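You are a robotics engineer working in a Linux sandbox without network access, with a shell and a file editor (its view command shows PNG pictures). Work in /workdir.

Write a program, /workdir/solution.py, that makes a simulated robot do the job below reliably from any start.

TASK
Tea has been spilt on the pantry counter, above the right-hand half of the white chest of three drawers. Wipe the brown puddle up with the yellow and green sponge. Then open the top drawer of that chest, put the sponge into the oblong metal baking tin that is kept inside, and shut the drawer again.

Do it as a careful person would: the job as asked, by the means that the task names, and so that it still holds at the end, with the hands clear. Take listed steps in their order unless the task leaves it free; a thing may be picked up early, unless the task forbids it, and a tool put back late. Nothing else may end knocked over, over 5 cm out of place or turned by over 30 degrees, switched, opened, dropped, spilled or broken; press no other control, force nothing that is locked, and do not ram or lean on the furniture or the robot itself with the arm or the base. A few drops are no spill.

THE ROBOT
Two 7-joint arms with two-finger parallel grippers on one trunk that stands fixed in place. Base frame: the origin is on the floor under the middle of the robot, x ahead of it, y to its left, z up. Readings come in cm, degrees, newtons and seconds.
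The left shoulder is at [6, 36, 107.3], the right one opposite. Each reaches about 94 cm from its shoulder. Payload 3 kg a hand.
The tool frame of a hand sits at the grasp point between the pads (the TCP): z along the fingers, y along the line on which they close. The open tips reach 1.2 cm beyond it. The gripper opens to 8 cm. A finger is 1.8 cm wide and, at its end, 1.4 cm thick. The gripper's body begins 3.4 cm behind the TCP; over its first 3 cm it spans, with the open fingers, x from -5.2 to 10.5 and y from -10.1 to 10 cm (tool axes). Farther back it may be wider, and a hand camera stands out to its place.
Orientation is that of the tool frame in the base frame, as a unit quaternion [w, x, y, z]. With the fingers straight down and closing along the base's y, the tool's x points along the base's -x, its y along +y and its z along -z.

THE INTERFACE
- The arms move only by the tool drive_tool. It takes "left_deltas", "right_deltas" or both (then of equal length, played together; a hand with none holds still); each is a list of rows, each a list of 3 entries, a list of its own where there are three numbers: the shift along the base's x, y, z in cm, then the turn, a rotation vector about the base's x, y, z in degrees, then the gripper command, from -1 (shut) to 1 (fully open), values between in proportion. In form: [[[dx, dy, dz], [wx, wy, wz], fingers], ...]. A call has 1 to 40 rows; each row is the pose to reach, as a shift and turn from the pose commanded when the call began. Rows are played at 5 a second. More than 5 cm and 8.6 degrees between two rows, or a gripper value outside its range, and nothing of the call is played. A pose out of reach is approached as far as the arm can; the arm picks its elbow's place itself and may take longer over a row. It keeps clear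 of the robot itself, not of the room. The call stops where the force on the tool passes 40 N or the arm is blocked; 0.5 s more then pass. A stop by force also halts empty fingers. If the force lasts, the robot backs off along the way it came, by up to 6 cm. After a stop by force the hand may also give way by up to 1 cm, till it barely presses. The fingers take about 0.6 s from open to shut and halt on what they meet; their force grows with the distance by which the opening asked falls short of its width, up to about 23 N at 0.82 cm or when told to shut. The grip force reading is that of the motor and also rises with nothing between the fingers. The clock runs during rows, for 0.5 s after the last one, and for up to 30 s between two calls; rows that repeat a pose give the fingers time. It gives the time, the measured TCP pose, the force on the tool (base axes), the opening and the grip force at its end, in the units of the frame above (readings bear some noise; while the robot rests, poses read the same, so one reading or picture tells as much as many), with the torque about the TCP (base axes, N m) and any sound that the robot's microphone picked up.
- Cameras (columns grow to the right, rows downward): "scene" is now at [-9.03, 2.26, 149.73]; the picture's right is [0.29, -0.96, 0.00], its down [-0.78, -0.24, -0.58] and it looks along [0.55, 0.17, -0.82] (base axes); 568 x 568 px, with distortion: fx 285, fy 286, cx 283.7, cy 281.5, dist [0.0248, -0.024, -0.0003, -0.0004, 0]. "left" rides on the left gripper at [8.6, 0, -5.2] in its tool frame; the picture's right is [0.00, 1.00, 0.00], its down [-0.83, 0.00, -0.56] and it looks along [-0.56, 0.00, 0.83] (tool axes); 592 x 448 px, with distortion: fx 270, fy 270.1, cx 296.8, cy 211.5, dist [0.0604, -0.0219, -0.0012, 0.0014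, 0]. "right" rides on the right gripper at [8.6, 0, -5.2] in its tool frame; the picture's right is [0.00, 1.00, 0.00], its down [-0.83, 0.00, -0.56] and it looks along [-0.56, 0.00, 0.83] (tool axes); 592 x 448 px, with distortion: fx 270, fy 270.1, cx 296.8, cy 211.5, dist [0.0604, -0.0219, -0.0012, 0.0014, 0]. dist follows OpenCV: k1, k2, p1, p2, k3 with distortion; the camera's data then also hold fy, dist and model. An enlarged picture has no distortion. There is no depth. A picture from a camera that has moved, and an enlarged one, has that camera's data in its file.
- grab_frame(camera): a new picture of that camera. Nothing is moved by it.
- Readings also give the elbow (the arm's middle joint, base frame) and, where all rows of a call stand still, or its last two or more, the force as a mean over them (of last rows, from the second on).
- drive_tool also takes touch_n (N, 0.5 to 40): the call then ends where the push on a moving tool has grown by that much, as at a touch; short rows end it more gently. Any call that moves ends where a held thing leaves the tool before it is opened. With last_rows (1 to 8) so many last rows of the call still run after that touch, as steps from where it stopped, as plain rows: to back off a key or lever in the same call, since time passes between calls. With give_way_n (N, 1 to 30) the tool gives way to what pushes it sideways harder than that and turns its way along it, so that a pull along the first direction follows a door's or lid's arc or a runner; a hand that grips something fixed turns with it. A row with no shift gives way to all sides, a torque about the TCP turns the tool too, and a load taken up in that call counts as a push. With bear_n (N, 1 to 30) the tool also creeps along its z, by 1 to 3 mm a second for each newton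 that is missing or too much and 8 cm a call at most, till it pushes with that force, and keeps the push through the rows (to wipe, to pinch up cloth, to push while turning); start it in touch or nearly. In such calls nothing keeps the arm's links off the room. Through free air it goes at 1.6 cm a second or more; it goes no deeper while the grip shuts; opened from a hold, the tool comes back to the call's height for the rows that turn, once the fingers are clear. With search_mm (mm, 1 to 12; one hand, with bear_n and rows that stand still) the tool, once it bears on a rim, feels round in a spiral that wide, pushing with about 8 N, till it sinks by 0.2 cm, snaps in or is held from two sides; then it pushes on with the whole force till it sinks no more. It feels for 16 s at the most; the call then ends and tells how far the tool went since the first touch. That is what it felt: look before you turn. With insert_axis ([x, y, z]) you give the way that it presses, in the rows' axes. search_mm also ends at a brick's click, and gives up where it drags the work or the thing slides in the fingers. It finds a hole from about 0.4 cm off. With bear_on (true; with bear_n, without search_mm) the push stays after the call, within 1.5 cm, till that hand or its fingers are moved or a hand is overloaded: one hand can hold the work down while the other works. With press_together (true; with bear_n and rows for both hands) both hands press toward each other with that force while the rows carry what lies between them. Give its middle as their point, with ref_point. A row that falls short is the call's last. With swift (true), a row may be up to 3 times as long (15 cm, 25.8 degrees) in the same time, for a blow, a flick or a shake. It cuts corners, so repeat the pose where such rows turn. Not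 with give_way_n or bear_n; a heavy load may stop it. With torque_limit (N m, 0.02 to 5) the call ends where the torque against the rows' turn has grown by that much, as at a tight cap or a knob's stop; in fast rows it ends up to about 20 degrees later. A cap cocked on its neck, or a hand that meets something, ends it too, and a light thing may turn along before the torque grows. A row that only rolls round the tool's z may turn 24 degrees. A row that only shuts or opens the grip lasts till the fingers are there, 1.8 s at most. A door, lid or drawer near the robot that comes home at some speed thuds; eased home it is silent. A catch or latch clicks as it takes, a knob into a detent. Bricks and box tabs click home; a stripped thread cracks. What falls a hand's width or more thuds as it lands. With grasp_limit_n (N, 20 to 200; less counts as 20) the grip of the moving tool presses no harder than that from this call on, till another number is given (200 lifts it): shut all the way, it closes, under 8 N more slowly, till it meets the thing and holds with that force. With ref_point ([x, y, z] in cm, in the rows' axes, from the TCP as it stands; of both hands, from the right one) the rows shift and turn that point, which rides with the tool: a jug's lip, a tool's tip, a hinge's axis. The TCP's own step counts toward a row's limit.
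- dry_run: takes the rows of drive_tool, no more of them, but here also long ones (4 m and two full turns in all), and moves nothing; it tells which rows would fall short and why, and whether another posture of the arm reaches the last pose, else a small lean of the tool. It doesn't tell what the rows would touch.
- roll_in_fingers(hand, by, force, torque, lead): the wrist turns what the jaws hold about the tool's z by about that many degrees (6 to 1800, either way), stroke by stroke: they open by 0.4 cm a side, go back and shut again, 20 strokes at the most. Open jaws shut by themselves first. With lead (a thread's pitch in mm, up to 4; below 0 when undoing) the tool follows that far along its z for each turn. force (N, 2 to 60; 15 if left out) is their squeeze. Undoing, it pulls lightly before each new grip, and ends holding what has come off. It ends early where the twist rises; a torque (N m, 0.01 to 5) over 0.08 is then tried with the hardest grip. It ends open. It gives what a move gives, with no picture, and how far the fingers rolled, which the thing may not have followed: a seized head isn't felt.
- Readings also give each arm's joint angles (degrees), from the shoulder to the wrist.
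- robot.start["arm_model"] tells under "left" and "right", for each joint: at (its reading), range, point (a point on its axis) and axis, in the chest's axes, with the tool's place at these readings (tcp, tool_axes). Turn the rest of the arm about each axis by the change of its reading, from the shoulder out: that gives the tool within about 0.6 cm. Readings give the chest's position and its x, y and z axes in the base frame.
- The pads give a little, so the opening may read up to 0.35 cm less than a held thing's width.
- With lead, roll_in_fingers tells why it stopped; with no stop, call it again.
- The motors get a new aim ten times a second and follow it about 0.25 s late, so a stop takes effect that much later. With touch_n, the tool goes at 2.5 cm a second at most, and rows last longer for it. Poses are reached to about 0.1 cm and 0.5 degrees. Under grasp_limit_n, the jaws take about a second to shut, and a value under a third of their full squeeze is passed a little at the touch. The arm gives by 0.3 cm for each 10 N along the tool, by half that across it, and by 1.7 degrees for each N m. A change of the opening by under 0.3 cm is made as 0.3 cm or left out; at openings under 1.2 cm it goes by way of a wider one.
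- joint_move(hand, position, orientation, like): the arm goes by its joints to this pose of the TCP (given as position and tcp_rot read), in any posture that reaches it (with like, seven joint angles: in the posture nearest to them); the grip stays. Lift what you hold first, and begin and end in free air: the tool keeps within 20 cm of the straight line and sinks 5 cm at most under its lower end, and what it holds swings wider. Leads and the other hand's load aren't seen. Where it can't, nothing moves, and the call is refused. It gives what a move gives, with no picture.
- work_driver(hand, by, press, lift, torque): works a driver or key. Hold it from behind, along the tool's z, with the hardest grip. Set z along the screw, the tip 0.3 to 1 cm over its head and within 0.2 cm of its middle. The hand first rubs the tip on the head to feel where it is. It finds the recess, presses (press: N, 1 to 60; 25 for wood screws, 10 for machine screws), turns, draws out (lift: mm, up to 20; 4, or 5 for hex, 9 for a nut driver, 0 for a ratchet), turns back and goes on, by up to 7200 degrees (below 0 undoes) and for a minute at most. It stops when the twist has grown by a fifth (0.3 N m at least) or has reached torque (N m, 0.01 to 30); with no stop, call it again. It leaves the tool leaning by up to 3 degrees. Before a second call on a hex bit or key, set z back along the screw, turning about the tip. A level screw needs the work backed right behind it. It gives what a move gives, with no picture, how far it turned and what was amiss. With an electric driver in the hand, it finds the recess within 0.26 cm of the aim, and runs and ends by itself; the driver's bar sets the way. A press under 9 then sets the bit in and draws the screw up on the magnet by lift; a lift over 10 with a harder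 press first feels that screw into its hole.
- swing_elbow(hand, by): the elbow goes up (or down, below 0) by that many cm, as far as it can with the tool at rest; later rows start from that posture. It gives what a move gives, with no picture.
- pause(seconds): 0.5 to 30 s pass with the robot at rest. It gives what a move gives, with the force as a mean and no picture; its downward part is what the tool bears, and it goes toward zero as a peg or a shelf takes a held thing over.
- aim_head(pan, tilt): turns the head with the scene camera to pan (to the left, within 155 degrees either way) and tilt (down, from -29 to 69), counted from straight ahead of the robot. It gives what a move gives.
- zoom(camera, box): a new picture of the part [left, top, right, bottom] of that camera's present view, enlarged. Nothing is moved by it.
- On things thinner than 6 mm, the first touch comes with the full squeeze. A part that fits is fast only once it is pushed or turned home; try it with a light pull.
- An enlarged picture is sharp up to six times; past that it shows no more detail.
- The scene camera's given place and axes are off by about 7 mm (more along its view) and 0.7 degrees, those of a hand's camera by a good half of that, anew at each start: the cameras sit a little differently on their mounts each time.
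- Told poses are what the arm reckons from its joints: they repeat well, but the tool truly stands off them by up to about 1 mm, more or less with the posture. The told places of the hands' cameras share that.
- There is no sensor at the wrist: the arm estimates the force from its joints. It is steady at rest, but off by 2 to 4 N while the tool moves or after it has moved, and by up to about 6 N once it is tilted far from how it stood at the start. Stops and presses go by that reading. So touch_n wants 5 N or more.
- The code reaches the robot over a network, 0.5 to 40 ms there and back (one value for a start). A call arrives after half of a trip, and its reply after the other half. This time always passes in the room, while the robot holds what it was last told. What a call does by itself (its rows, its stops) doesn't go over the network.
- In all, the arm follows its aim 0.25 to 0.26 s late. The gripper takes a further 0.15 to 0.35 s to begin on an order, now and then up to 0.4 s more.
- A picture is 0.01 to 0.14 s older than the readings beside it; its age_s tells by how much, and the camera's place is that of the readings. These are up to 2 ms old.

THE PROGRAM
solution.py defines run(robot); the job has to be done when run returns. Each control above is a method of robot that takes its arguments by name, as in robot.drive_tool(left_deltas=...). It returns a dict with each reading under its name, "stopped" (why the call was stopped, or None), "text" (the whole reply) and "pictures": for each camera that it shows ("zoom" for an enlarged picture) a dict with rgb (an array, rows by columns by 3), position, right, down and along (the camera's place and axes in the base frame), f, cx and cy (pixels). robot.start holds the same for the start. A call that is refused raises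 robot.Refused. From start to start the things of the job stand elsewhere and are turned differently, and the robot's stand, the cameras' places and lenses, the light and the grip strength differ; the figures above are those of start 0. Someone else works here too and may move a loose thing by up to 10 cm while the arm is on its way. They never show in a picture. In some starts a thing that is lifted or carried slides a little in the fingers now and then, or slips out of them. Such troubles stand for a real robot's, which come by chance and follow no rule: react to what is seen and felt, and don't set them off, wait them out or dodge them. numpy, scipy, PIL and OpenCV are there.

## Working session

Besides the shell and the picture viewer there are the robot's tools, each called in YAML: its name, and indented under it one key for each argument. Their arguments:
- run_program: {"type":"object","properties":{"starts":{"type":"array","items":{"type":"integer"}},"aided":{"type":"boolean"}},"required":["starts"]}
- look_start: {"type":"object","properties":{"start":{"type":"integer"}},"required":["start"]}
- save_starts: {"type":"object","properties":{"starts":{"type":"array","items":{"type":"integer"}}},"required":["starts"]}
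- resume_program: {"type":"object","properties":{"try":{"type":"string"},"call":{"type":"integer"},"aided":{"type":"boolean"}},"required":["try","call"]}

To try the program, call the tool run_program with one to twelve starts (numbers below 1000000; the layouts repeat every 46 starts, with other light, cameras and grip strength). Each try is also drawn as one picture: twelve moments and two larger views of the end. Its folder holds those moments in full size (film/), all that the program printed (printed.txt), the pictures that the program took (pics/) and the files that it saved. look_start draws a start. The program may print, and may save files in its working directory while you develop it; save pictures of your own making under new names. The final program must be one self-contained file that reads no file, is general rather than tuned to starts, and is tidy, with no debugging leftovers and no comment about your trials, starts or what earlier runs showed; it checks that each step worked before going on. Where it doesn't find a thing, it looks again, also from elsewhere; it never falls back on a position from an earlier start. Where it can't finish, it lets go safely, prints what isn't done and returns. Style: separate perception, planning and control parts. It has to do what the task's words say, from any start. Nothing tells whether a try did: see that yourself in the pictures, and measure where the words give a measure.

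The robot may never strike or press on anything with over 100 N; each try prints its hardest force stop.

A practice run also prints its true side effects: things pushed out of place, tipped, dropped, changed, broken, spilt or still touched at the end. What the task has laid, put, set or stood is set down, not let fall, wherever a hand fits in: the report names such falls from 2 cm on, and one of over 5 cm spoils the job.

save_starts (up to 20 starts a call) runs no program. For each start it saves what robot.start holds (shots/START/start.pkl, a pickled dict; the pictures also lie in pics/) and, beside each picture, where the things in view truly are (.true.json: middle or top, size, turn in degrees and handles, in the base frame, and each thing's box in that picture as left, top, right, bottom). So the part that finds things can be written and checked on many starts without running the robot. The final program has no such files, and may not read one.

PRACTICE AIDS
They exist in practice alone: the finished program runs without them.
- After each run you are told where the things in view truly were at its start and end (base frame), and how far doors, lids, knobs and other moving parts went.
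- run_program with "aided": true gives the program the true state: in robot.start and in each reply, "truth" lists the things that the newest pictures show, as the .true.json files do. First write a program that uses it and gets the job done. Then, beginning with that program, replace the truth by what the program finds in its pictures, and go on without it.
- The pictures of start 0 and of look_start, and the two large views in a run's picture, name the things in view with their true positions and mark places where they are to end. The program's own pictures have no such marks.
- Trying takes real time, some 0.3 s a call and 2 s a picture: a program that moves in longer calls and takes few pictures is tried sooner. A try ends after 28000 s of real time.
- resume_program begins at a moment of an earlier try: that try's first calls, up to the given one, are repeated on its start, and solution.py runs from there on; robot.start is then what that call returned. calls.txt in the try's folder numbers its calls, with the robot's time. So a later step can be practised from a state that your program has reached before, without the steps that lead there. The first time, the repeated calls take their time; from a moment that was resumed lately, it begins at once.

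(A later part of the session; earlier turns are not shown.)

```bash
cd /workdir && cat src/e_search.py src/f_motions.py
```

```text
# ------------------------------------------------------------------------------------------------
# Planning: search for hand paths and arm postures
# ------------------------------------------------------------------------------------------------
# A motion is a family of hand paths: ranges of its parameters, and a function that turns arrays of
# them into the paths' corners, the legs between the corners and a list of demerits. The best path
# has the least sum of squared demerits; it is feasible if none of them passes LIMIT.
Motion = namedtuple('Motion', 'ranges build')
Plan = namedtuple('Plan', 'hand corners legs joints cost route', defaults=[None])

LIMIT = 8.0


def shortfall(value, wanted, least):
    """A demerit that is 0 from wanted on and rises, steeply at the end, to LIMIT at least."""
    lack = np.maximum(wanted - value, 0) / (wanted - least)
    return 2 * lack + (LIMIT - 2) * np.maximum(lack - 0.8, 0) / 0.2


def descend(rate, values, low, high, rounds):
    """Damped Gauss-Newton steps on many sets of values at once; returns them, the best first.

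    rate gives the demerits of sets of values, and the values again with their postures made exact.
    """
    count, size = values.shape
    probe, span = 0.015, high - low
    dampings = np.array([3, 20, 100, 600, 4000, 1e12])[:, None, None, None] * np.eye(size)
    for _ in range(rounds):
        inward = np.where(values + probe * span > high, -probe, probe)
        probes = values[:, None] + np.eye(size + 1, size, -1) * (inward * span)[:, None]
        demerits = rate(probes.reshape(-1, size))[0].reshape(count, size + 1, -1)
        slopes = (demerits[:, 1:] - demerits[:, :1]) / inward[..., None]
        downhill = -slopes @ demerits[:, 0, :, None]
        free = ~np.where(downhill[..., 0] > 0, values >= high, values <= low)[..., None]
        slopes, downhill = slopes * free, downhill * free
        steps = np.linalg.solve(slopes @ np.swapaxes(slopes, 1, 2) + dampings, downhill[None])[..., 0]
        demerits, trials = rate(np.clip(values + steps * span, low, high).reshape(-1, size))
        cost = (demerits ** 2).sum(1)
        best = cost.reshape(-1, count).argmin(0) * count + np.arange(count)
        values = trials[best[np.argsort(cost[best])]]
    return values


class Planner:
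    """Finds the best path of a motion that an arm can follow with room to spare."""

    def __init__(self, arms):
        self.arms = arms
        self.random = np.random.default_rng(0)

    @staticmethod
    def trace(motion, values):
        corners, legs, demerits = motion.build(**dict(zip(motion.ranges, values.T)))
        return np.stack(np.broadcast_arrays(*corners), 1), legs, demerits

    def rate(self, arm, motion, values, now=None, others=None):
        """Demerits of each path. With now, its values end in a posture near which the arm begins."""
        corners, legs, demerits = self.trace(motion, values)
        poses, ends = interpolate(corners, 2.5, 10)
        spans = [slice(first, last + 1) for first, last in zip(ends, ends[1:])]
        demerits.append(shortfall(-arm.stretch(poses).max(1), -65, -71.3))
        for span, leg in zip(spans, legs):
            gaps = hand_gaps(poses[:, span], leg).min(1).T
            demerits += [shortfall(gaps[:FINGER_PARTS].min(0), 0.8, -0.1), shortfall(gaps[-1], 1.2, -0.2),
                         *shortfall(gaps[FINGER_PARTS:-1], 1.8, 0.1)]
        if now is not None:
            track, miss = arm.track(poses, values[:, -7:])
            values = np.hstack([values[:, :-7], track[:, 0]])
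            slack = np.minimum(track - arm.low, arm.high - track).min(1)
            demerits += [shortfall(arm.gaps(track[:, span], leg.room, others).min(1), 4, 0.3)
                         for span, leg in zip(spans, legs)]
            demerits += [*shortfall(slack.T, 22, 4), *(track[:, 0] - now).T / 150,
                         shortfall(-miss, -0.15, -0.4).clip(0, 10 * LIMIT),
                         shortfall(-np.abs(np.diff(track, axis=1)).max((1, 2)), -12, -30)]
        return np.stack(np.broadcast_arrays(*demerits), 1), values

    def plan_for(self, hand, motion, now, others, stay=False):
        """The best plan for one hand, or None; with stay, it starts from the present posture."""
        arm = self.arms[hand]
        rate_hand = partial(self.rate, arm, motion)
        rate_arm = partial(rate_hand, now=now, others=others)

        def best(rate, values, count):
            demerits, values = rate(values)
            return values[np.argsort((demerits.clip(-LIMIT, 2 * LIMIT) ** 2).sum(1))[:count]]
        low, high = np.transpose(list(motion.ranges.values())).astype(float)
        values = best(rate_hand, self.random.uniform(low, high, (60 * len(low), len(low))), 32)
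        values = descend(rate_hand, values, low, high, len(low) // 4)
        seeds = 0.7 * self.random.uniform(arm.low, arm.high, (10 * len(values), 7)) + 0.3 * now
        seeds[::1 if stay else 10] = now
        values = best(rate_arm, np.hstack([np.repeat(values, 10, 0), seeds])[::10 if stay else 1], 8)
        low, high = np.r_[low, now if stay else arm.low], np.r_[high, now if stay else arm.high]
        for count in 8, 3:
            values = descend(rate_arm, values[:count], low, high, 4)
        demerits, values = rate_arm(values[:1])
        corners, legs, _ = self.trace(motion, values)
        feasible = np.abs(demerits).max() <= LIMIT
        return Plan(hand, corners[0], legs, values[0, -7:], (demerits ** 2).sum()) if feasible else None

    def route(self, hand, start, goal, leg, others):
        """Postures that lead through free air from start to goal, or None."""
        arm = self.arms[hand]

        def clearance(joints):
            return np.minimum(arm.gaps(joints, leg.room, others), hand_gaps(arm.forward(joints), leg).min(-1))

        at_start, at_goal = clearance(np.array([start, goal]))

        def free(a, b):
            line = np.linspace(a, b, 40, axis=-2)
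            wanted = np.minimum(at_start - 0.3 + np.abs(line - start).max(-1) / 15,
                                at_goal - 0.3 + np.abs(line - goal).max(-1) / 15)
            return (clearance(line) > np.minimum(wanted, 2.5)).all(-1)

        if free(start, goal):
            return [goal]
        for spread in 15, 30, 50:
            vias = np.linspace(start, goal, 1200) + self.random.normal(0, spread, (1200, 7))
            vias = np.clip(vias, arm.low + 5, arm.high - 5)
            vias = vias[clearance(vias) > 3]
            detour = np.linalg.norm(vias - start, axis=1) + np.linalg.norm(vias - goal, axis=1)
            vias = vias[np.argsort(detour)[:400]]
            first, last = free(start, vias), free(vias, goal)
            if (first & last).any():
                return [vias[first & last][0], goal]
            if first.any() and last.any():
                pairs = np.array(list(product(vias[first][:20], vias[last][:20])))
                pairs = pairs[free(pairs[:, 0], pairs[:, 1])]
                if len(pairs):
                    return [*pairs[np.abs(pairs[:, 0] - pairs[:, 1]).sum(1).argmin()], goal]
        return None


# ------------------------------------------------------------------------------------------------
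# Planning: the motions of the job
# ------------------------------------------------------------------------------------------------
CAMERA_PLACE, CAMERA_TILT = np.array([8.6, 0, -5.2]), 34.0
GRIP_WIDTH, RELEASE_WIDTH, HANDLE_WIDTH = 4.0, 7.0, 2.2
DRAG_DENT, WIPE_OVERLAP = 0.8, 1.4
FREE_PLACE = np.array([8.0, -6.5])
UP = np.array([0, 0, 1.0])

# How the sponge may be gripped: the hand's lean along it and cant across it, how far from its
# middle, by how much the fingers open wider than it is, and to what part of its width they shut.
Grip = namedtuple('Grip', 'lean cant along spare squeeze')
WIPING_GRIP = Grip((-10, 32), 10, 1.3, 1.8, 0.5)
STOWING_GRIP = Grip((-30, 60), 10, 3.2, 1.8, 0.74)
FETCHING_GRIP = Grip((-30, 50), 20, 3.0, 1.4, 0.7)


def vectors(x, y, z):
    return np.stack(np.broadcast_arrays(x, y, z), -1).astype(float)


def lifted(poses, height):
    return shifted(poses, np.multiply.outer(height, UP))


def backed(poses, distance):
    return poses @ pose([0, 0, -distance])


def tip_reach(axes, width=0.0):
    """How far the fingertips stand out beyond the TCP toward the chest."""
    return np.abs(axes[..., 0, :]) @ [0.9, width / 2 + 1.2, 1.2]


def rest_motion(room, base, hand):
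    """Draw the hand back beside the robot, out of the way and out of the head's sight."""
    def build(x, y, z):
        rest = base @ pose(vectors(x, y if hand == 'left' else -y, z), tool_axes())
        return [rest, rest], [Leg(room)], [(x - 33) / 10, (y - 45) / 10, (z - 118) / 10]
    return Motion(dict(x=(28, 48), y=(25, 55), z=(110, 128)), build)


def look_motion(room, eye, target):
    """Bring a hand's camera near eye, facing target."""
    def build(n, l, z, swing):
        place = eye + vectors(n, l, z)
        sight = target - place
        tilt = np.degrees(np.arctan2(np.hypot(sight[:, 0], sight[:, 1]), -sight[:, 2]))
        axes = tool_axes(np.degrees(np.arctan2(sight[:, 1], sight[:, 0])) + swing, tilt - CAMERA_TILT)
        look = pose(place - axes @ CAMERA_PLACE, axes)
        return [look, look], [Leg(room)], [n / 3, l / 6, z / 3, swing / 20]
    return Motion(dict(n=(-4, 4), l=(-10, 10), z=(-3, 6), swing=(-25, 25)), build)


def after_pick(room, sponge, onward, grip):
    """Hover over the sponge, take it across its width, lift it and go on with the onward motion."""
    def build(end, lean, cant, along, depth, rise, **rest):
        facing = sponge.pose @ pose([0, 0, 0], turn('z', 180.0 * (end > 0)))
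        spot = vectors(along, 0, sponge.size[2] / 2 - depth)
        grasp = facing @ pose(spot, tool_axes(0, lean, cant))
        hold = Hold(np.linalg.inv(pose(spot, tool_axes(0, lean))), sponge.size)
        corners, legs, demerits = onward.build(lifted(grasp, rise), hold, **rest)
        approach = Leg(room, sponge.size[1] + grip.spare)
        hover = lifted(facing @ pose(spot, tool_axes(0, np.minimum(lean, 15), cant)), 7)
        return ([hover, grasp] + corners, [approach, Leg(room, sponge.size[1] * grip.squeeze, hold, True)] + legs,
                demerits + [cant / 4, along / grip.along, 3 * (depth - 0.9), (rise - 3) / 5])
    reach = min(grip.along, sponge.size[0] / 2 - 1.0)
    ranges = dict(end=(-1, 1), lean=grip.lean, cant=(-grip.cant, grip.cant), along=(-reach, reach),
                  depth=(0.5, 1.2), rise=(2, 8))
    return Motion(ranges | onward.ranges, build)


def in_hand(start, hold, onward):
    """The onward motion for a sponge that is already held."""
    return Motion(onward.ranges, lambda **values: onward.build(start, hold, **values))


def over_counter(start, hold, goal, via_n, via_l):
    """Corners that carry the held sponge level from start to above goal, turning on the last leg."""
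    middle = place_of(start @ hold.pose)
    via = shifted(start, vectors(via_n - middle[..., 0], via_l - middle[..., 1], 0))
    return [start, via, lifted(goal, 2.0)]


def set_down_motion(room):
    """Lay the sponge at the front of the counter, end-on, where either hand can take it."""
    def build(start, hold, via_n, via_l, n, l, yaw):
        rest = pose(vectors(n, l, COUNTER_Z + hold.size[2] / 2), turn('z', yaw)) @ np.linalg.inv(hold.pose)
        corners = over_counter(start, hold, rest, via_n, via_l) + [rest, lifted(rest, 7)]
        legs = [Leg(room, GRIP_WIDTH, hold)] * 2 + [Leg(room, GRIP_WIDTH, hold, True), Leg(room)]
        return corners, legs, [n - FREE_PLACE[0], (l - FREE_PLACE[1]) / 2, yaw / 10, (via_n - n) / 8, (via_l - l) / 15]
    return Motion(dict(via_n=(5, 12), via_l=(-20, -3), n=(7, 10), l=(-9, -3), yaw=(-25, 25)), build)


def drag_motion(room, sponge):
    """Slide the sponge to the free front of the counter, pressing on its rear so that it cannot tip."""
    def build(n, l, rear, heading, pitch, roll):
        shift = vectors(n - sponge.pose[0, 3], l - sponge.pose[1, 3], 0)
        way = shift @ axes_of(sponge.pose)
        way /= np.abs(way / (sponge.size / 2 - 1.2)).max(1, keepdims=True) + 1e-6
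        tips = apply(sponge.pose, (sponge.size[2] / 2 - DRAG_DENT) * UP - rear[:, None] * way)
        pressed = backed(pose(tips, tool_axes(heading, pitch, roll)), 1.2)
        dragged = shifted(pressed, shift)
        load = Hold(np.linalg.inv(pressed) @ sponge.pose, sponge.size)
        return ([lifted(pressed, 5), pressed, dragged, lifted(dragged, 5)],
                [Leg(room, 1.0), Leg(room, 1.0, load, True), Leg(room, 1.0)],
                [n - FREE_PLACE[0], l - FREE_PLACE[1], 4 * (rear - 1), pitch / 15, roll / 5])
    return Motion(dict(n=(7, 10), l=(-9, -3), rear=(0.6, 1), heading=(-100, 100), pitch=(-10, 35), roll=(-15, 15)), build)


def wipe_motion(room, tea):
    """Rub the sponge to and fro, sideways, over the points of the tea."""
    def build(start, hold, via_n, via_l, heading, tip, bank):
        axes = turn('z', heading)
        local = np.einsum('pj,njk->npk', tea, axes[:, :2, :2])
        (near, right), (far, left) = local.min(1).T, local.max(1).T
        inset = hold.size[0] / 2 - WIPE_OVERLAP
        far = np.maximum(far - inset, (near + far) / 2 - 1)
        near = np.minimum(near + inset, far)
        grip = pose([0, 0, 0], axes @ turn('y', tip) @ turn('x', bank)) @ np.linalg.inv(hold.pose)
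        strokes = [shifted(grip, (axes @ vectors(u, v, COUNTER_Z + hold.size[2] / 2)[..., None])[..., 0])
                   for u in ((near + far) / 2, far, near) for v in (left + 2, right, left + 2)]
        strokes.insert(0, strokes[-1])
        corners = over_counter(start, hold, strokes[0], via_n, via_l) + strokes + [lifted(strokes[-1], 2.5)]
        legs = [Leg(room, GRIP_WIDTH, hold)] * 2 + [Leg(room, GRIP_WIDTH, hold, True)] * (len(strokes) + 1)
        return corners, legs, [tip / 2, bank / 2, (via_n - 8) / 6, (via_l + 8) / 20]
    return Motion(dict(via_n=(5, 12), via_l=(-20, -3), heading=(-60, 60), tip=(-4, 4), bank=(-5, 5)), build)


def stow_motion(room, tin):
    """Take the sponge down into the open drawer, lay it into the tin and come back the same way.

    Where the hand does not fit in deep enough, it holds one end and sets the other end down.
    """
    def build(start, hold, u, v, quarter, skew, droop, bank, drop, climb, back, aside):
        nose = -droop * np.linalg.inv(hold.pose)[..., 0, 3]
        flat = turn('z', 90 * np.round(quarter) + skew)
        axes = flat @ turn('y', nose) @ turn('x', bank)
        extent = np.abs(axes) @ hold.size / 2
        middle = vectors(u, v, TIN_FLOOR + extent[:, 2] + drop)
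        foot = -np.sign(axes[:, 2]) * hold.size / 2
        settled = middle + np.einsum('nij,nj->ni', axes - flat, foot)
        final = tin @ pose(middle, axes) @ np.linalg.inv(hold.pose)
        closing = final[:, :3, 1]
        clear = shifted(final, 3 * (UP - closing[:, 2:] * closing))
        over = lifted(final, climb)
        low = shifted(over, vectors(-back, aside, 0))
        high = lifted(low, COUNTER_Z + 1.8 - tin[2, 3] - drop - climb)
        fall = extent[:, 2] + drop - hold.size[2] / 2
        inside = TIN / 2 - TIN_WALL
        play, settled_play = inside - extent - np.abs(middle), inside - np.abs(flat) @ hold.size / 2 - np.abs(settled)
        demerits = [*shortfall(play.T[:2], 1.4, 0.35), *shortfall(settled_play.T[:2], 1.2, 0.2),
                    LIMIT * np.maximum(fall - 0.8, 0) / 3.5, drop, back / 6, aside / 6, bank / 20]
        carry, empty = Leg(room, GRIP_WIDTH, hold), Leg(room, RELEASE_WIDTH)
        return ([start, high, low, over, final, clear, over, low, high],
                [carry] * 3 + [carry._replace(touching=True)] + [empty] * 4, demerits)
    return Motion(dict(u=(-8, 8), v=(-2, 2), quarter=(-0.49, 3.49), skew=(-25, 25), droop=(0, 19),
                       bank=(-35, 35), drop=(0, 2), climb=(5, 10), back=(0, 12), aside=(-2, 9)), build)


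def widest_release(room, corners):
    """How far the fingers can open on the way through the corners without nearing anything."""
    poses, _ = interpolate(np.array(corners), 0.5, 5)
    widths = np.linspace(RELEASE_WIDTH, 8, 4)
    gaps = np.array([hand_gaps(poses[None], Leg(room, width))[..., :FINGER_PARTS].min() for width in widths])
    return widths[gaps >= min(gaps[0], 0.3)].max()


def handle_motion(rooms, opening, wanted):
    """Take a handle from the front, with the fingers over and under its bar, and pull."""
    def build(side, wrist, dip, yaw, travel):
        axes = turn('y', dip) @ turn('z', yaw) @ tool_axes(0, 90) @ turn('z', np.where(wrist > 0, 90, -90))
        bar = vectors(-opening, np.where(side > 0, HANDLE_L, -HANDLE_L), HANDLE_Z)
        beyond = (FRONT_FACE - tip_reach(axes, HANDLE_WIDTH)) / axes[:, 0, 2]
        grasp = pose(bar + beyond[:, None] * axes[:, :, 2], axes)
        pulled = shifted(grasp, vectors(-travel, 0, 0))
        legs = [Leg(rooms(opening), HANDLE_WIDTH, touching=True)] * 2 + [Leg(rooms(opening), HANDLE_WIDTH)]
        demerits = [yaw / 15, (dip - 12) / 10, 4 * np.tanh((wanted - opening - travel) / 4)]
        return [backed(grasp, 6), grasp, pulled, backed(pulled, 4)], legs, demerits
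    most = wanted - opening
    return Motion(dict(side=(-1, 1), wrist=(-1, 1), dip=(0, 28), yaw=(-35, 35), travel=(min(most, 9), most)), build)


def hook_motion(rooms, opening, wanted):
    """Reach over the front of the half-open drawer with shut fingers and draw it out."""
    def build(l, heading, pitch):
        hooked = pose(vectors(FRONT_BACK - opening + 2.6, l, FRONT_TOP - 1.2), tool_axes(heading, pitch))
        pulled = shifted(hooked, [opening - wanted - 1.4, 0, 0])
        clear = shifted(pulled, [1.5, 0, 0])
        legs = [Leg(rooms(opening), 0, touching=True), Leg(rooms(0)[:1], 0)] + [Leg(rooms(wanted), 0, touching=True)] * 2
        return [lifted(hooked, 5), hooked, pulled, clear, lifted(clear, 6)], legs, [heading / 20, pitch / 12]
    return Motion(dict(l=(-22, 22), heading=(-30, 30), pitch=(-5, 25)), build)


def shut_motion(rooms, opening):
    """Push the drawer's front home with shut fingers, leaning them to pass under the counter."""
    def build(l, z, heading, first, last):
        def touching(pitch, gap):
            axes = tool_axes(heading, pitch)
            return pose(vectors(FRONT_FACE - gap - tip_reach(axes), l, z), axes)
        midway = min(opening, 12.0)
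        begin, home = touching(first, opening), touching(last, 0)
        ready = shifted(begin, [-2.5, 0, 0])
        corners = [lifted(ready, 4), ready, begin, touching(last, midway), home, shifted(home, [-6, 0, 3])]
        legs = [Leg(rooms(gap), 0, touching=i > 0) for i, gap in enumerate((opening, opening, midway, 0, 0))]
        return corners, legs, [heading / 30, (last - first) / 25, l / 25, (z - 76) / 2]
    return Motion(dict(l=(-30, 30), z=(74, 77), heading=(-45, 45), first=(0, 70), last=(40, 75)), build)
```

```bash
cd /workdir && cat src/g_control.py && sed -n 1,200p src/h_job.py
```

```text
# ------------------------------------------------------------------------------------------------
# Control
# ------------------------------------------------------------------------------------------------
HANDS = ('left', 'right')


class Setback(Exception):
    """A move did not go as planned; the step may be tried again."""


class Rig:
    """The robot's moves, readings and pictures, in the chest's frame."""

    def __init__(self, robot):
        self.robot = robot
        self.state = robot.start
        self.head_frame = np.eye(4)
        self.set_base(np.eye(4))
        self.width = {hand: 8.0 for hand in HANDS}
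        self.mount = {hand: mount_error(View(robot.start['pictures'][hand], self.reading(hand)))
                      for hand in HANDS}

    def set_base(self, base):
        self.base = base
        self.arms = {hand: Arm(self.robot.start, hand, base) for hand in HANDS}

    def reading(self, hand):
        """The tool's pose in the robot's base frame."""
        rotation = Rotation.from_quat(np.roll(self.state[f'{hand}_tcp_rot'], -1))
        return pose(self.state[f'{hand}_position'], rotation.as_matrix())

    def tool(self, hand):
        return self.base @ self.reading(hand)

    def joints(self, hand):
        return np.array(self.state[f'{hand}_joint angles'])

    def force(self, hand):
        return axes_of(self.base) @ self.state[f'{hand}_ft_force']

    def finger_gap(self, hand):
        return self.state[f'{hand}_gripper_width']

    def gripping(self, hand):
        return self.state[f'{hand}_gripper_force'] > 1.3 and self.finger_gap(hand) > 0.5

    def hand_view(self, hand):
        picture = self.robot.grab_frame(camera=hand)['pictures'][hand]
        true_place = picture['position'] + axes_of(self.reading(hand)) @ self.mount[hand]
        view = View(dict(picture, position=true_place), np.linalg.inv(self.base))
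        parts = hand_boxes(self.finger_gap(hand))
        view.hide(apply(self.tool(hand), box_corners(middle, half + 0.1))
                  for middle, half in zip(parts.middle[:FINGER_PARTS], parts.half))
        return view

    def head_view(self, picture=None, in_base=False):
        """The head's picture, in the chest's frame as the head saw it, which cancels its mount's error."""
        picture = picture or self.robot.grab_frame(camera='scene')['pictures']['scene']
        view = View(picture)
        directions = grid(*[(-1, 0, 1)] * 3).reshape(-1, 3)
        ball = directions / np.maximum(np.linalg.norm(directions, axis=1, keepdims=True), 1)
        for hand, arm in self.arms.items():
            centres = apply(np.linalg.inv(self.base), arm.spheres(self.joints(hand)))
            view.hide(centre + radius * ball for centre, radius in zip(centres, arm.radii)
                      if apply(np.linalg.inv(view.camera), centre)[2] > radius)
        if not in_base:
            view.camera = np.linalg.inv(self.head_frame) @ view.camera
        return view

    def aim_head(self, pan, tilt):
        self.state = self.robot.aim_head(pan=float(pan), tilt=float(tilt))

    def play(self, hand, poses, **options):
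        """Send poses as rows of one call; returns why it stopped short, or None."""
        shifts, spins = difference(self.reading(hand), np.linalg.inv(self.base) @ poses)
        fingers = self.width[hand] / 4 - 1
        rows = [[shift.tolist(), spin.tolist(), fingers] for shift, spin in zip(shifts, spins)]
        self.state = self.robot.drive_tool(**{f'{hand}_deltas': rows}, **options)
        stopped = self.state['stopped']
        distances = np.linalg.norm(place_of(poses) - place_of(self.tool(hand)), axis=1)
        if stopped and 'held thing' in stopped and self.gripping(hand):
            return self.play(hand, poses[distances.argmin():], **options)
        return stopped or ('the arm fell short' if distances[-1] > 1.8 else None)

    def drive(self, hand, corners, step=2.5, **options):
        """Go along straight legs through the corners; returns why it stopped short, or None."""
        poses, ends = interpolate(np.array([self.tool(hand), *corners]), step, 2 * step + 1)
        poses = poses[sorted([*range(1, len(poses)), *ends[1:-1]])]
        for first in range(0, len(poses), 40):
            stopped = self.play(hand, poses[first:first + 40], **options)
            if stopped:
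                return stopped
        return None

    def move(self, hand, corners, step=2.5, **options):
        """Like drive, for a move that is to meet nothing."""
        stopped = self.drive(hand, corners, step, **options)
        if stopped:
            raise Setback(f'the {hand} hand was held up: {stopped}')

    def set_fingers(self, hand, width, **options):
        self.width[hand] = float(width)
        self.play(hand, np.array([self.tool(hand)] * 5), **options)

    def follow(self, hand, postures):
        """Go through the postures by the joints, in stretches short enough to stay on the line."""
        for goal in postures:
            start = self.joints(hand)
            count = int(np.ceil(np.abs(goal - start).max() / 40))
            for joints in np.linspace(start, goal, count + 1)[1:]:
                target = np.linalg.inv(self.base) @ self.arms[hand].forward(joints)
                orientation = np.roll(Rotation.from_matrix(axes_of(target)).as_quat(), 1)
                try:
                    self.state = self.robot.joint_move(hand=hand, position=place_of(target).tolist(),
                                                       orientation=orientation.tolist(), like=joints.tolist())
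                except self.robot.Refused as refusal:
                    raise Setback(f'the {hand} arm cannot go that way: {refusal}')
                if self.state['stopped'] or np.abs(self.joints(hand) - joints).max() > 15:
                    raise Setback(f'the {hand} arm left its route')


# ------------------------------------------------------------------------------------------------
# The job
# ------------------------------------------------------------------------------------------------
# A spot to look from is the place of the camera and the point that it faces.
COUNTER_SPOTS = [((-15, -14, 108), (7, -14, 87)), ((-8, -24, 110), (10, -12, 87)), ((-8, 0, 112), (12, -8, 87))]
DRAWER_SPOTS = [((-23, -20, 102), (-5, -20, 66)), ((-18, -10, 98), (0, -20, 66)), ((-26, -26, 106), (0, -18, 66))]
COUNTER_AREA = (COUNTER_Z, (-2, 30), (-45, 20))
WIPE_LAPS, WIPE_SQUASH = 2, 0.35


def other(hand):
    return HANDS[hand == 'left']


class Job:
    def __init__(self, robot):
        self.rig = Rig(robot)
        self.planner = None
        self.rests = {}
        self.busy = None
        self.spot = None
        self.opening = 0.0
        self.tin = None
        self.tea = None
        self.sponge = None
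        self.hold = None

    # Moving about

    def room(self, opening=None):
        if opening is not None:
            return pantry(self.rig.base, opening)
        return pantry(self.rig.base, self.opening, self.tin)

    def settle_frame(self, base):
        self.rig.set_base(base)
        self.planner = Planner(self.rig.arms)

    def bystander(self, hand):
        """The spheres of the other arm, as it will stand while this hand works."""
        idle = other(hand)
        return self.rig.arms[idle].spheres(self.rests.get(idle, self.rig.joints(idle)))

    def plan(self, motion, hands=HANDS, stay=False):
        """The best feasible plan and the route to its start, or None."""
        plans = []
        for hand in sorted(hands, key=lambda hand: hand != (self.busy or 'right')):
            plan = self.planner.plan_for(hand, motion, self.rig.joints(hand), self.bystander(hand), stay)
            route = [] if stay or plan is None else self.route(hand, plan.joints, plan.legs[0].width)
            if plan is not None and route is not None:
                plans.append(plan._replace(route=route, cost=plan.cost + 2 * len(plans)))
                if plan.cost < 1.5 * len(plan.legs):
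                    break
        return min(plans, key=lambda plan: plan.cost, default=None)

    def route(self, hand, joints, width):
        leg = Leg(self.room(), max(width, self.rig.width[hand]))
        return self.planner.route(hand, self.rig.joints(hand), joints, leg, self.bystander(hand))

    def begin(self, plan):
        """Bring the plan's hand to the first corner of its path."""
        if plan is None:
            raise Setback('neither arm has room for the next move')
        if self.busy != plan.hand:
            self.rest()
        self.busy, self.spot = plan.hand, None
        self.rig.follow(plan.hand, plan.route)
        self.rig.width[plan.hand] = plan.legs[0].width
        self.rig.move(plan.hand, [plan.corners[0]] * 3)
        return plan

    def rest(self):
        if self.busy:
            route = self.route(self.busy, self.rests[self.busy], 0)
            if route is None:
                raise Setback(f'the {self.busy} arm finds no way back')
            self.rig.follow(self.busy, route)
            self.busy = self.spot = None

    def views(self, spots):
        """Pictures by a hand's camera, from one spot after the other."""
        for spot in spots:
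            if spot != self.spot:
                plan = self.plan(look_motion(self.room(), *np.array(spot)))
                if plan is None:
                    continue
                self.begin(plan)
                self.spot = spot
            yield self.rig.hand_view(self.busy)

    # Finding things

    def find_chest_by_head(self, picture=None):
        rig = self.rig
        pan, tilt = rig.state['head pan, tilt']
        for aim in None, (pan + 35, tilt), (pan - 35, tilt), (0, 35):
            if aim:
                rig.aim_head(*aim)
            chest = find_chest(rig.head_view(None if aim else picture, in_base=True))
            if chest is not None:
                rig.head_frame = chest
                self.settle_frame(np.linalg.inv(chest))
                return
        raise Failure('the chest of drawers is not to be seen')

    def locate_chest(self):
        """Fix the chest's frame, roughly by the head and then closely by a hand's camera."""
        rig = self.rig
        self.find_chest_by_head(rig.robot.start['pictures']['scene'])
        for hand in HANDS:
            self.rests[hand] = self.begin(self.plan(rest_motion(self.room(), rig.base, hand), [hand])).joints
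            self.busy = None
        x, y, z = apply(np.linalg.inv(rig.base), [-3, -5, 80]) - rig.robot.start['pictures']['scene']['position']
        rig.aim_head(np.degrees(np.arctan2(y, x)), np.degrees(np.arctan2(-z, np.hypot(x, y))))
        self.find_chest_by_head()
        for view in self.views(COUNTER_SPOTS):
            error = chest_error(view)
            if error is not None:
                self.settle_frame(np.linalg.inv(error) @ rig.base)
                return True
        raise Failure('the chest of drawers cannot be made out from close by')

    def locate_sponge(self):
        for view in self.views(COUNTER_SPOTS):
            self.sponge = find_sponge(view, *COUNTER_AREA)
            if self.sponge:
                return
        raise Failure('the sponge is not to be seen')

    def locate_tea(self, spots):
        """Note the outline of the tea, if there is any to be seen."""
        for view in self.views(spots):
            tea = find_tea(view)
            if len(tea) > 40:
                self.tea = cv2.convexHull(tea.astype(np.float32))[:, 0]
                return

    def measure_opening(self, spots):
        for view in self.views(spots):
            opening = drawer_opening(view)
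            if opening is not None:
                self.opening = max(opening, 0)
                return opening
        raise Failure("the drawer's front is not to be seen")

    def look_into_tin(self):
        """Note where the tin is; returns whether the sponge lies in it."""
        for view in self.views(DRAWER_SPOTS):
            self.tin = find_tin(view, self.opening)
            if self.tin is not None:
                return sponge_in_tin(view, self.tin)
        raise Failure('the baking tin is not to be seen')

    # Handling the sponge

    def take_sponge(self, onward, grip):
        """Grasp and lift the sponge so that the onward motion can follow; returns the plan."""
        self.locate_sponge()
        for _ in range(8):
            plan = self.plan(after_pick(self.room(), self.sponge, onward, grip))
            if plan is None and has_moved(pose([*FREE_PLACE, self.sponge.pose[2, 3]]), self.sponge.pose):
                self.free_sponge()
            elif plan is not None and self.grasp(self.begin(plan)):
                return plan
        raise Failure('neither hand finds a way to take the sponge there')

    def free_sponge(self):
        """Bring the sponge to a place with more room: carried if the fingers fit round it, else slid."""
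        before = self.sponge.pose
        plan = self.plan(after_pick(self.room(), self.sponge, set_down_motion(self.room()), FETCHING_GRIP))
        if plan is not None and self.grasp(self.begin(plan)):
            self.set_sponge_down(plan)
        elif not has_moved(before, self.sponge.pose):
            self.drag_sponge()
        self.locate_sponge()

    def drag_sponge(self):
        plan = self.begin(self.plan(drag_motion(self.room(), self.sponge)))
        self.rig.drive(plan.hand, plan.corners[1:3], 0.5, touch_n=15)
        self.rig.move(plan.hand, [lifted(self.rig.tool(plan.hand), 5)])

    def grasp(self, plan):
        """From the hover, take the sponge if it still lies where the plan has it; returns whether it did."""
        rig, planned = self.rig, self.sponge
        seen = find_sponge(rig.hand_view(plan.hand), *COUNTER_AREA)
        if seen is not None:
            self.sponge = seen._replace(pose=aligned(seen.pose, planned.pose))
            if has_moved(planned.pose, seen.pose):
                return False
            hover, grasp = self.sponge.pose @ np.linalg.inv(planned.pose) @ plan.corners[:2]
            touched = rig.drive(plan.hand, [hover, grasp], 1, touch_n=7)
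            if not touched and sponge_match(rig.hand_view(plan.hand), seen) > 0.45:
                rig.set_fingers(plan.hand, plan.legs[1].width)
                self.hold = plan.legs[1].hold
                self.carry([plan.corners[2]], 1)
                return True
            rig.move(plan.hand, [hover])
        self.locate_sponge()
        return False
```

```bash
cd /workdir && sed -n 200,400p src/h_job.py && cat src/z_dev.py
```

```text
    def carry(self, corners, step=2.0, **options):
        """Drive with the sponge in the fingers; with touch_n, returns whether it met something."""
        stopped = self.rig.drive(self.busy, corners, step, **options)
        if not self.rig.gripping(self.busy):
            self.hold = None
            raise Setback('the sponge is no longer in the fingers')
        if stopped and not options:
            raise Setback(f'the {self.busy} hand was held up: {stopped}')
        return stopped

    def lay_down(self, way, down):
        """Carry the sponge along the way, lower it onto the counter and let go."""
        self.carry(way)
        self.carry([down], 0.4, touch_n=5)
        self.hold = None
        self.rig.set_fingers(self.busy, 8)
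        self.rig.move(self.busy, [lifted(down, 7)])

    def set_sponge_down(self, plan):
        *_, via, over, down, _ = plan.corners
        self.lay_down([via, over], down)

    def let_go_in_tin(self, clear, over):
        """Open the fingers gently, and wider as they rise, so that they take nothing with them."""
        rig, hand = self.rig, self.busy
        self.hold = None
        for _ in range(3):
            for width in np.linspace(RELEASE_WIDTH - 1.6, RELEASE_WIDTH, 5):
                rig.set_fingers(hand, width)
            if rig.finger_gap(hand) > RELEASE_WIDTH - 0.3:
                break
            rig.set_fingers(hand, rig.finger_gap(hand) - 0.8)
            rig.move(hand, [lifted(rig.tool(hand), 0.6)])
        for stop in np.linspace(rig.tool(hand), clear, 4):
            rig.move(hand, [stop], 0.5)
            rig.set_fingers(hand, widest_release(self.room(), [stop, clear, over]))

    # The steps

    def wipe(self):
        """Returns whether the counter is dry afterwards."""
        rig = self.rig
        if self.tea is None:
            self.locate_tea(COUNTER_SPOTS)
        if self.tea is None:
            raise Failure('the tea is not to be seen')
        plan = self.take_sponge(wipe_motion(self.room(), self.tea), WIPING_GRIP)
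        _, grasp, start, via, over, *lap, _ = plan.corners
        lap = lifted(np.array(lap), -WIPE_SQUASH)
        try:
            self.carry([via, over])
            self.carry(lap[:1], 0.4, touch_n=10)
            for _ in range(WIPE_LAPS):
                self.carry(lap, 1.0)
            self.tea = None
        finally:
            rig.drive(plan.hand, [lifted(rig.tool(plan.hand), 2.5)])
            if self.hold:
                aside = self.plan(in_hand(rig.tool(plan.hand), self.hold, set_down_motion(self.room())), [plan.hand], True)
                if aside is None:
                    self.lay_down([over, via, start], grasp)
                else:
                    self.set_sponge_down(aside)
        self.locate_tea(COUNTER_SPOTS[:1])
        return self.tea is None

    def open_drawer(self):
        """Returns whether the drawer is out as far as it can come."""
        wanted, before = free_travel(self.rig.base), self.opening
        if before < 8:
            self.pull_handle(wanted)
        else:
            self.hook_front(wanted)
        opening = self.measure_opening(DRAWER_SPOTS)
        return opening > wanted - 1 or wanted - 4 < opening < before + 0.5

    def pull_handle(self, wanted):
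        rig = self.rig
        plan = self.begin(self.plan(handle_motion(self.room, self.opening, wanted)))
        _, grasp, pulled, _ = plan.corners
        hand = plan.hand
        try:
            rig.move(hand, [backed(grasp, 3.5)], touch_n=8)
            if not rig.drive(hand, [backed(grasp, -1)], 0.3, touch_n=6):
                raise Setback("the fingers did not meet the drawer's front")
            rig.move(hand, [backed(rig.tool(hand), 0.5)])
            for width in 1.75, 1.3, 0:
                rig.set_fingers(hand, width, give_way_n=5)
            start = rig.tool(hand)
            goal = shifted(start, place_of(pulled) - place_of(grasp))
            if not rig.drive(hand, [goal], 1, touch_n=34):
                rig.drive(hand, [goal], 0.3, touch_n=10)
            self.opening += start[0, 3] - rig.tool(hand)[0, 3]
        finally:
            rig.set_fingers(hand, HANDLE_WIDTH)
            rig.drive(hand, [backed(rig.tool(hand), 4)], 1)

    def hook_front(self, wanted):
        rig = self.rig
        plan = self.begin(self.plan(hook_motion(self.room, self.opening, wanted)))
        _, hooked, pulled, _, _ = plan.corners
        try:
            rig.move(plan.hand, [hooked], 1, touch_n=8)
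            if not rig.drive(plan.hand, [pulled], 1, touch_n=34):
                rig.drive(plan.hand, [pulled], 0.3, touch_n=10)
            self.opening = wanted
        finally:
            clear = shifted(rig.tool(plan.hand), [1.5, 0, 0])
            rig.drive(plan.hand, [clear, lifted(clear, 6)])

    def stow(self):
        """Returns whether the sponge lies in the tin."""
        rig = self.rig
        if self.look_into_tin():
            return True
        plan = self.take_sponge(stow_motion(self.room(), self.tin), STOWING_GRIP)
        _, grasp, start, high, low, over, final, clear = plan.corners[:8]
        way_out = []
        try:
            self.carry([high])
            tin = find_tin(rig.hand_view(plan.hand), self.opening)
            if tin is not None and has_moved(self.tin, tin):
                raise Setback('the tin has been moved')
            for last, corner in (high, low), (low, over):
                way_out.insert(0, last)
                if self.carry([corner], 1, touch_n=9):
                    raise Setback('the hand met something in the drawer')
            way_out.insert(0, over)
            self.carry([final], 0.4, touch_n=6)
            if rig.tool(plan.hand)[2, 3] > final[2, 3] + 1:
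                raise Setback('the sponge does not go down into the tin')
            self.let_go_in_tin(clear, over)
        finally:
            rig.drive(plan.hand, way_out or [rig.tool(plan.hand)], 1.5)
            if self.hold:
                self.lay_down([start], grasp)
        return self.look_into_tin()

    def shut_drawer(self):
        """Returns whether the drawer is shut."""
        rig = self.rig
        self.tin = None
        plan = self.begin(self.plan(shut_motion(self.room, self.opening)))
        _, ready, begin, midway, home, away = plan.corners
        try:
            rig.move(plan.hand, [ready], touch_n=8)
            if not rig.drive(plan.hand, [begin, midway, shifted(home, [-1.5, 0, 0])], 1, touch_n=34):
                push = -rig.force(plan.hand)[0]
                rig.drive(plan.hand, [shifted(home, [0.6, 0, 0])], 0.25, touch_n=np.clip(32 - push, 8, 32))
            self.opening = max(home[0, 3] - rig.tool(plan.hand)[0, 3], 0)
        finally:
            rig.drive(plan.hand, [shifted(rig.tool(plan.hand), place_of(away) - place_of(home))])
        return self.measure_opening(COUNTER_SPOTS[:1] + DRAWER_SPOTS) < 0.6


def persist(step, tries=5):
    """Do a step until it reports that it has worked."""
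    for _ in range(tries):
        try:
            if step():
                return
        except Setback as setback:
            print(f'Setback: {setback}.')
    raise Failure('several tries came to nothing')


def run(robot):
    job = Job(robot)
    steps = {'find the chest of drawers': job.locate_chest,
             'wipe up the tea': job.wipe,
             'open the drawer': job.open_drawer,
             'put the sponge into the tin': job.stow,
             'shut the drawer': job.shut_drawer}
    undone = []
    for name, step in steps.items():
        if undone and not (step == job.shut_drawer and job.opening > 0):
            undone.append(name)
            continue
        try:
            persist(step)
        except (Failure, robot.Refused) as reason:
            undone.append(f'{name} ({reason})')
    try:
        job.rest()
    except (Setback, robot.Refused) as reason:
        undone.append(f'draw the hand back ({reason})')
    print(f"Not done: {'; '.join(undone)}." if undone else 'Done.')
import pickle, time, sys, traceback
LOG=[]; TRUTH={}; BASE=[np.eye(4)]
_print=print; _TR=[]
def print(*a,**k):
    _TR.append(' '.join(map(str,a)))
    if str(a[0]).startswith(('Setback','Not','Done')): _print(*a)
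def _d(T):
    R=T[:3,:3]; x=-R[:,0]
    return '(%.1f %.1f %.1f|%.2f %.2f %.2f|%.0f)'%(*T[:3,3],*R[:,2],np.degrees(np.arctan2(x[1],x[0])))
def _p(T): return None if T is None else '(%.2f %.2f %.2f yaw %.1f)'%(*T[:3,3],np.degrees(np.arctan2(T[1,0],T[0,0])))
class Proxy:
    def __init__(s,r): s._r=r; s.start=r.start; s.Refused=r.Refused; s.n=0; s.note(r.start)
    def note(s,r):
        for t in r.get('truth',[]):
            o=TRUTH.get(t['name']); TRUTH[t['name']]=t
            if o and t['name'] in('sponge','loaf pan') and np.linalg.norm(np.subtract(o['centre'],t['centre']))>0.5: print('  TRUTH',t['name'],'#%d'%s.n,apply(BASE[0],t['centre']).round(1))
    def __getattr__(s,k):
        f=getattr(s._r,k)
        def g(**a):
            s.n+=1; r=f(**a); s.note(r); return r
        return g
def _wrap(owner,name,after):
    f=getattr(owner,name) if owner else globals()[name]
    def g(*a,**k):
        t=time.time()
        try: r=f(*a,**k)
        except Exception as e:
            if name=='play': after(a,k,repr(e),0)
            raise
        after(a,k,r,time.time()-t); return r
    setattr(owner,name,g) if owner else globals().__setitem__(name,g)
def _play(a,k,r,t):
    s,h=a[:2]; S=s.state
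    print('  #%d %.0fs %s %s w%.1f/%.1f F%s q%s %s %s'%(s.robot.n,S['time_s'],h[0],_d(s.tool(h)),S[h+'_gripper_width'],S[h+'_gripper_force'],(axes_of(s.base)@S[h+'_ft_force']).round(0).astype(int).tolist(),s.joints(h).round().astype(int).tolist(),k or '',(r or '')[:70]))
_wrap(Rig,'play',_play)
def _view(a,k,r,t):
    s=a[0]; LOG.append(dict(picture=r.picture,camera=r.camera,blind=np.packbits(r.blind),base=s.base,truth=dict(TRUTH),n=s.robot.n,hand=a[1] if len(a)>1 and isinstance(a[1],str) else None,tools={h:s.tool(h) for h in HANDS},caller=sys._getframe(2).f_code.co_name))
    print('  view',len(LOG)-1,'#%d'%s.robot.n,LOG[-1]['hand'],LOG[-1]['caller'])
_wrap(Rig,'hand_view',_view); _wrap(Rig,'head_view',_view)
_wrap(Rig,'follow',lambda a,k,r,t:print('  #%d follow'%a[0].robot.n,a[1],[q.round().astype(int).tolist() for q in a[2]]))
_wrap(Planner,'plan_for',lambda a,k,r,t:print('plan',a[1],sys._getframe(3).f_code.co_name,*(['%.1f in %.0fs'%(r.cost,t)]+[_d(c) for c in r.corners[:9]] if r else [None])))
_wrap(Job,'settle_frame',lambda a,k,r,t:(BASE.__setitem__(0,a[1]),print('base',_p(a[1]))))
_wrap(None,'find_sponge',lambda a,k,r,t:print('  sponge',r and (_p(r.pose),r.size)))
_wrap(None,'find_tin',lambda a,k,r,t:print('  tin',_p(r)))
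_wrap(None,'find_tea',lambda a,k,r,t:print('  tea %.1f cm2'%(len(r)*.0225),(r.min(0).round(1),r.max(0).round(1)) if len(r) else ''))
_wrap(None,'sponge_match',lambda a,k,r,t:print('  match',np.round(r,2)))
_wrap(None,'sponge_in_tin',lambda a,k,r,t:print('  in tin',r))
_wrap(None,'drawer_opening',lambda a,k,r,t:print('  opening',r))
_run=run
def run(robot):
    try: globals().get('experiment',_run)(Proxy(robot))
    except Exception: _print(traceback.format_exc()[-600:]); _TR.append(traceback.format_exc())
    finally: pickle.dump(LOG,open('log.pkl','wb')); open('trace.txt','w').write('\n'.join(_TR)+'\n')
```

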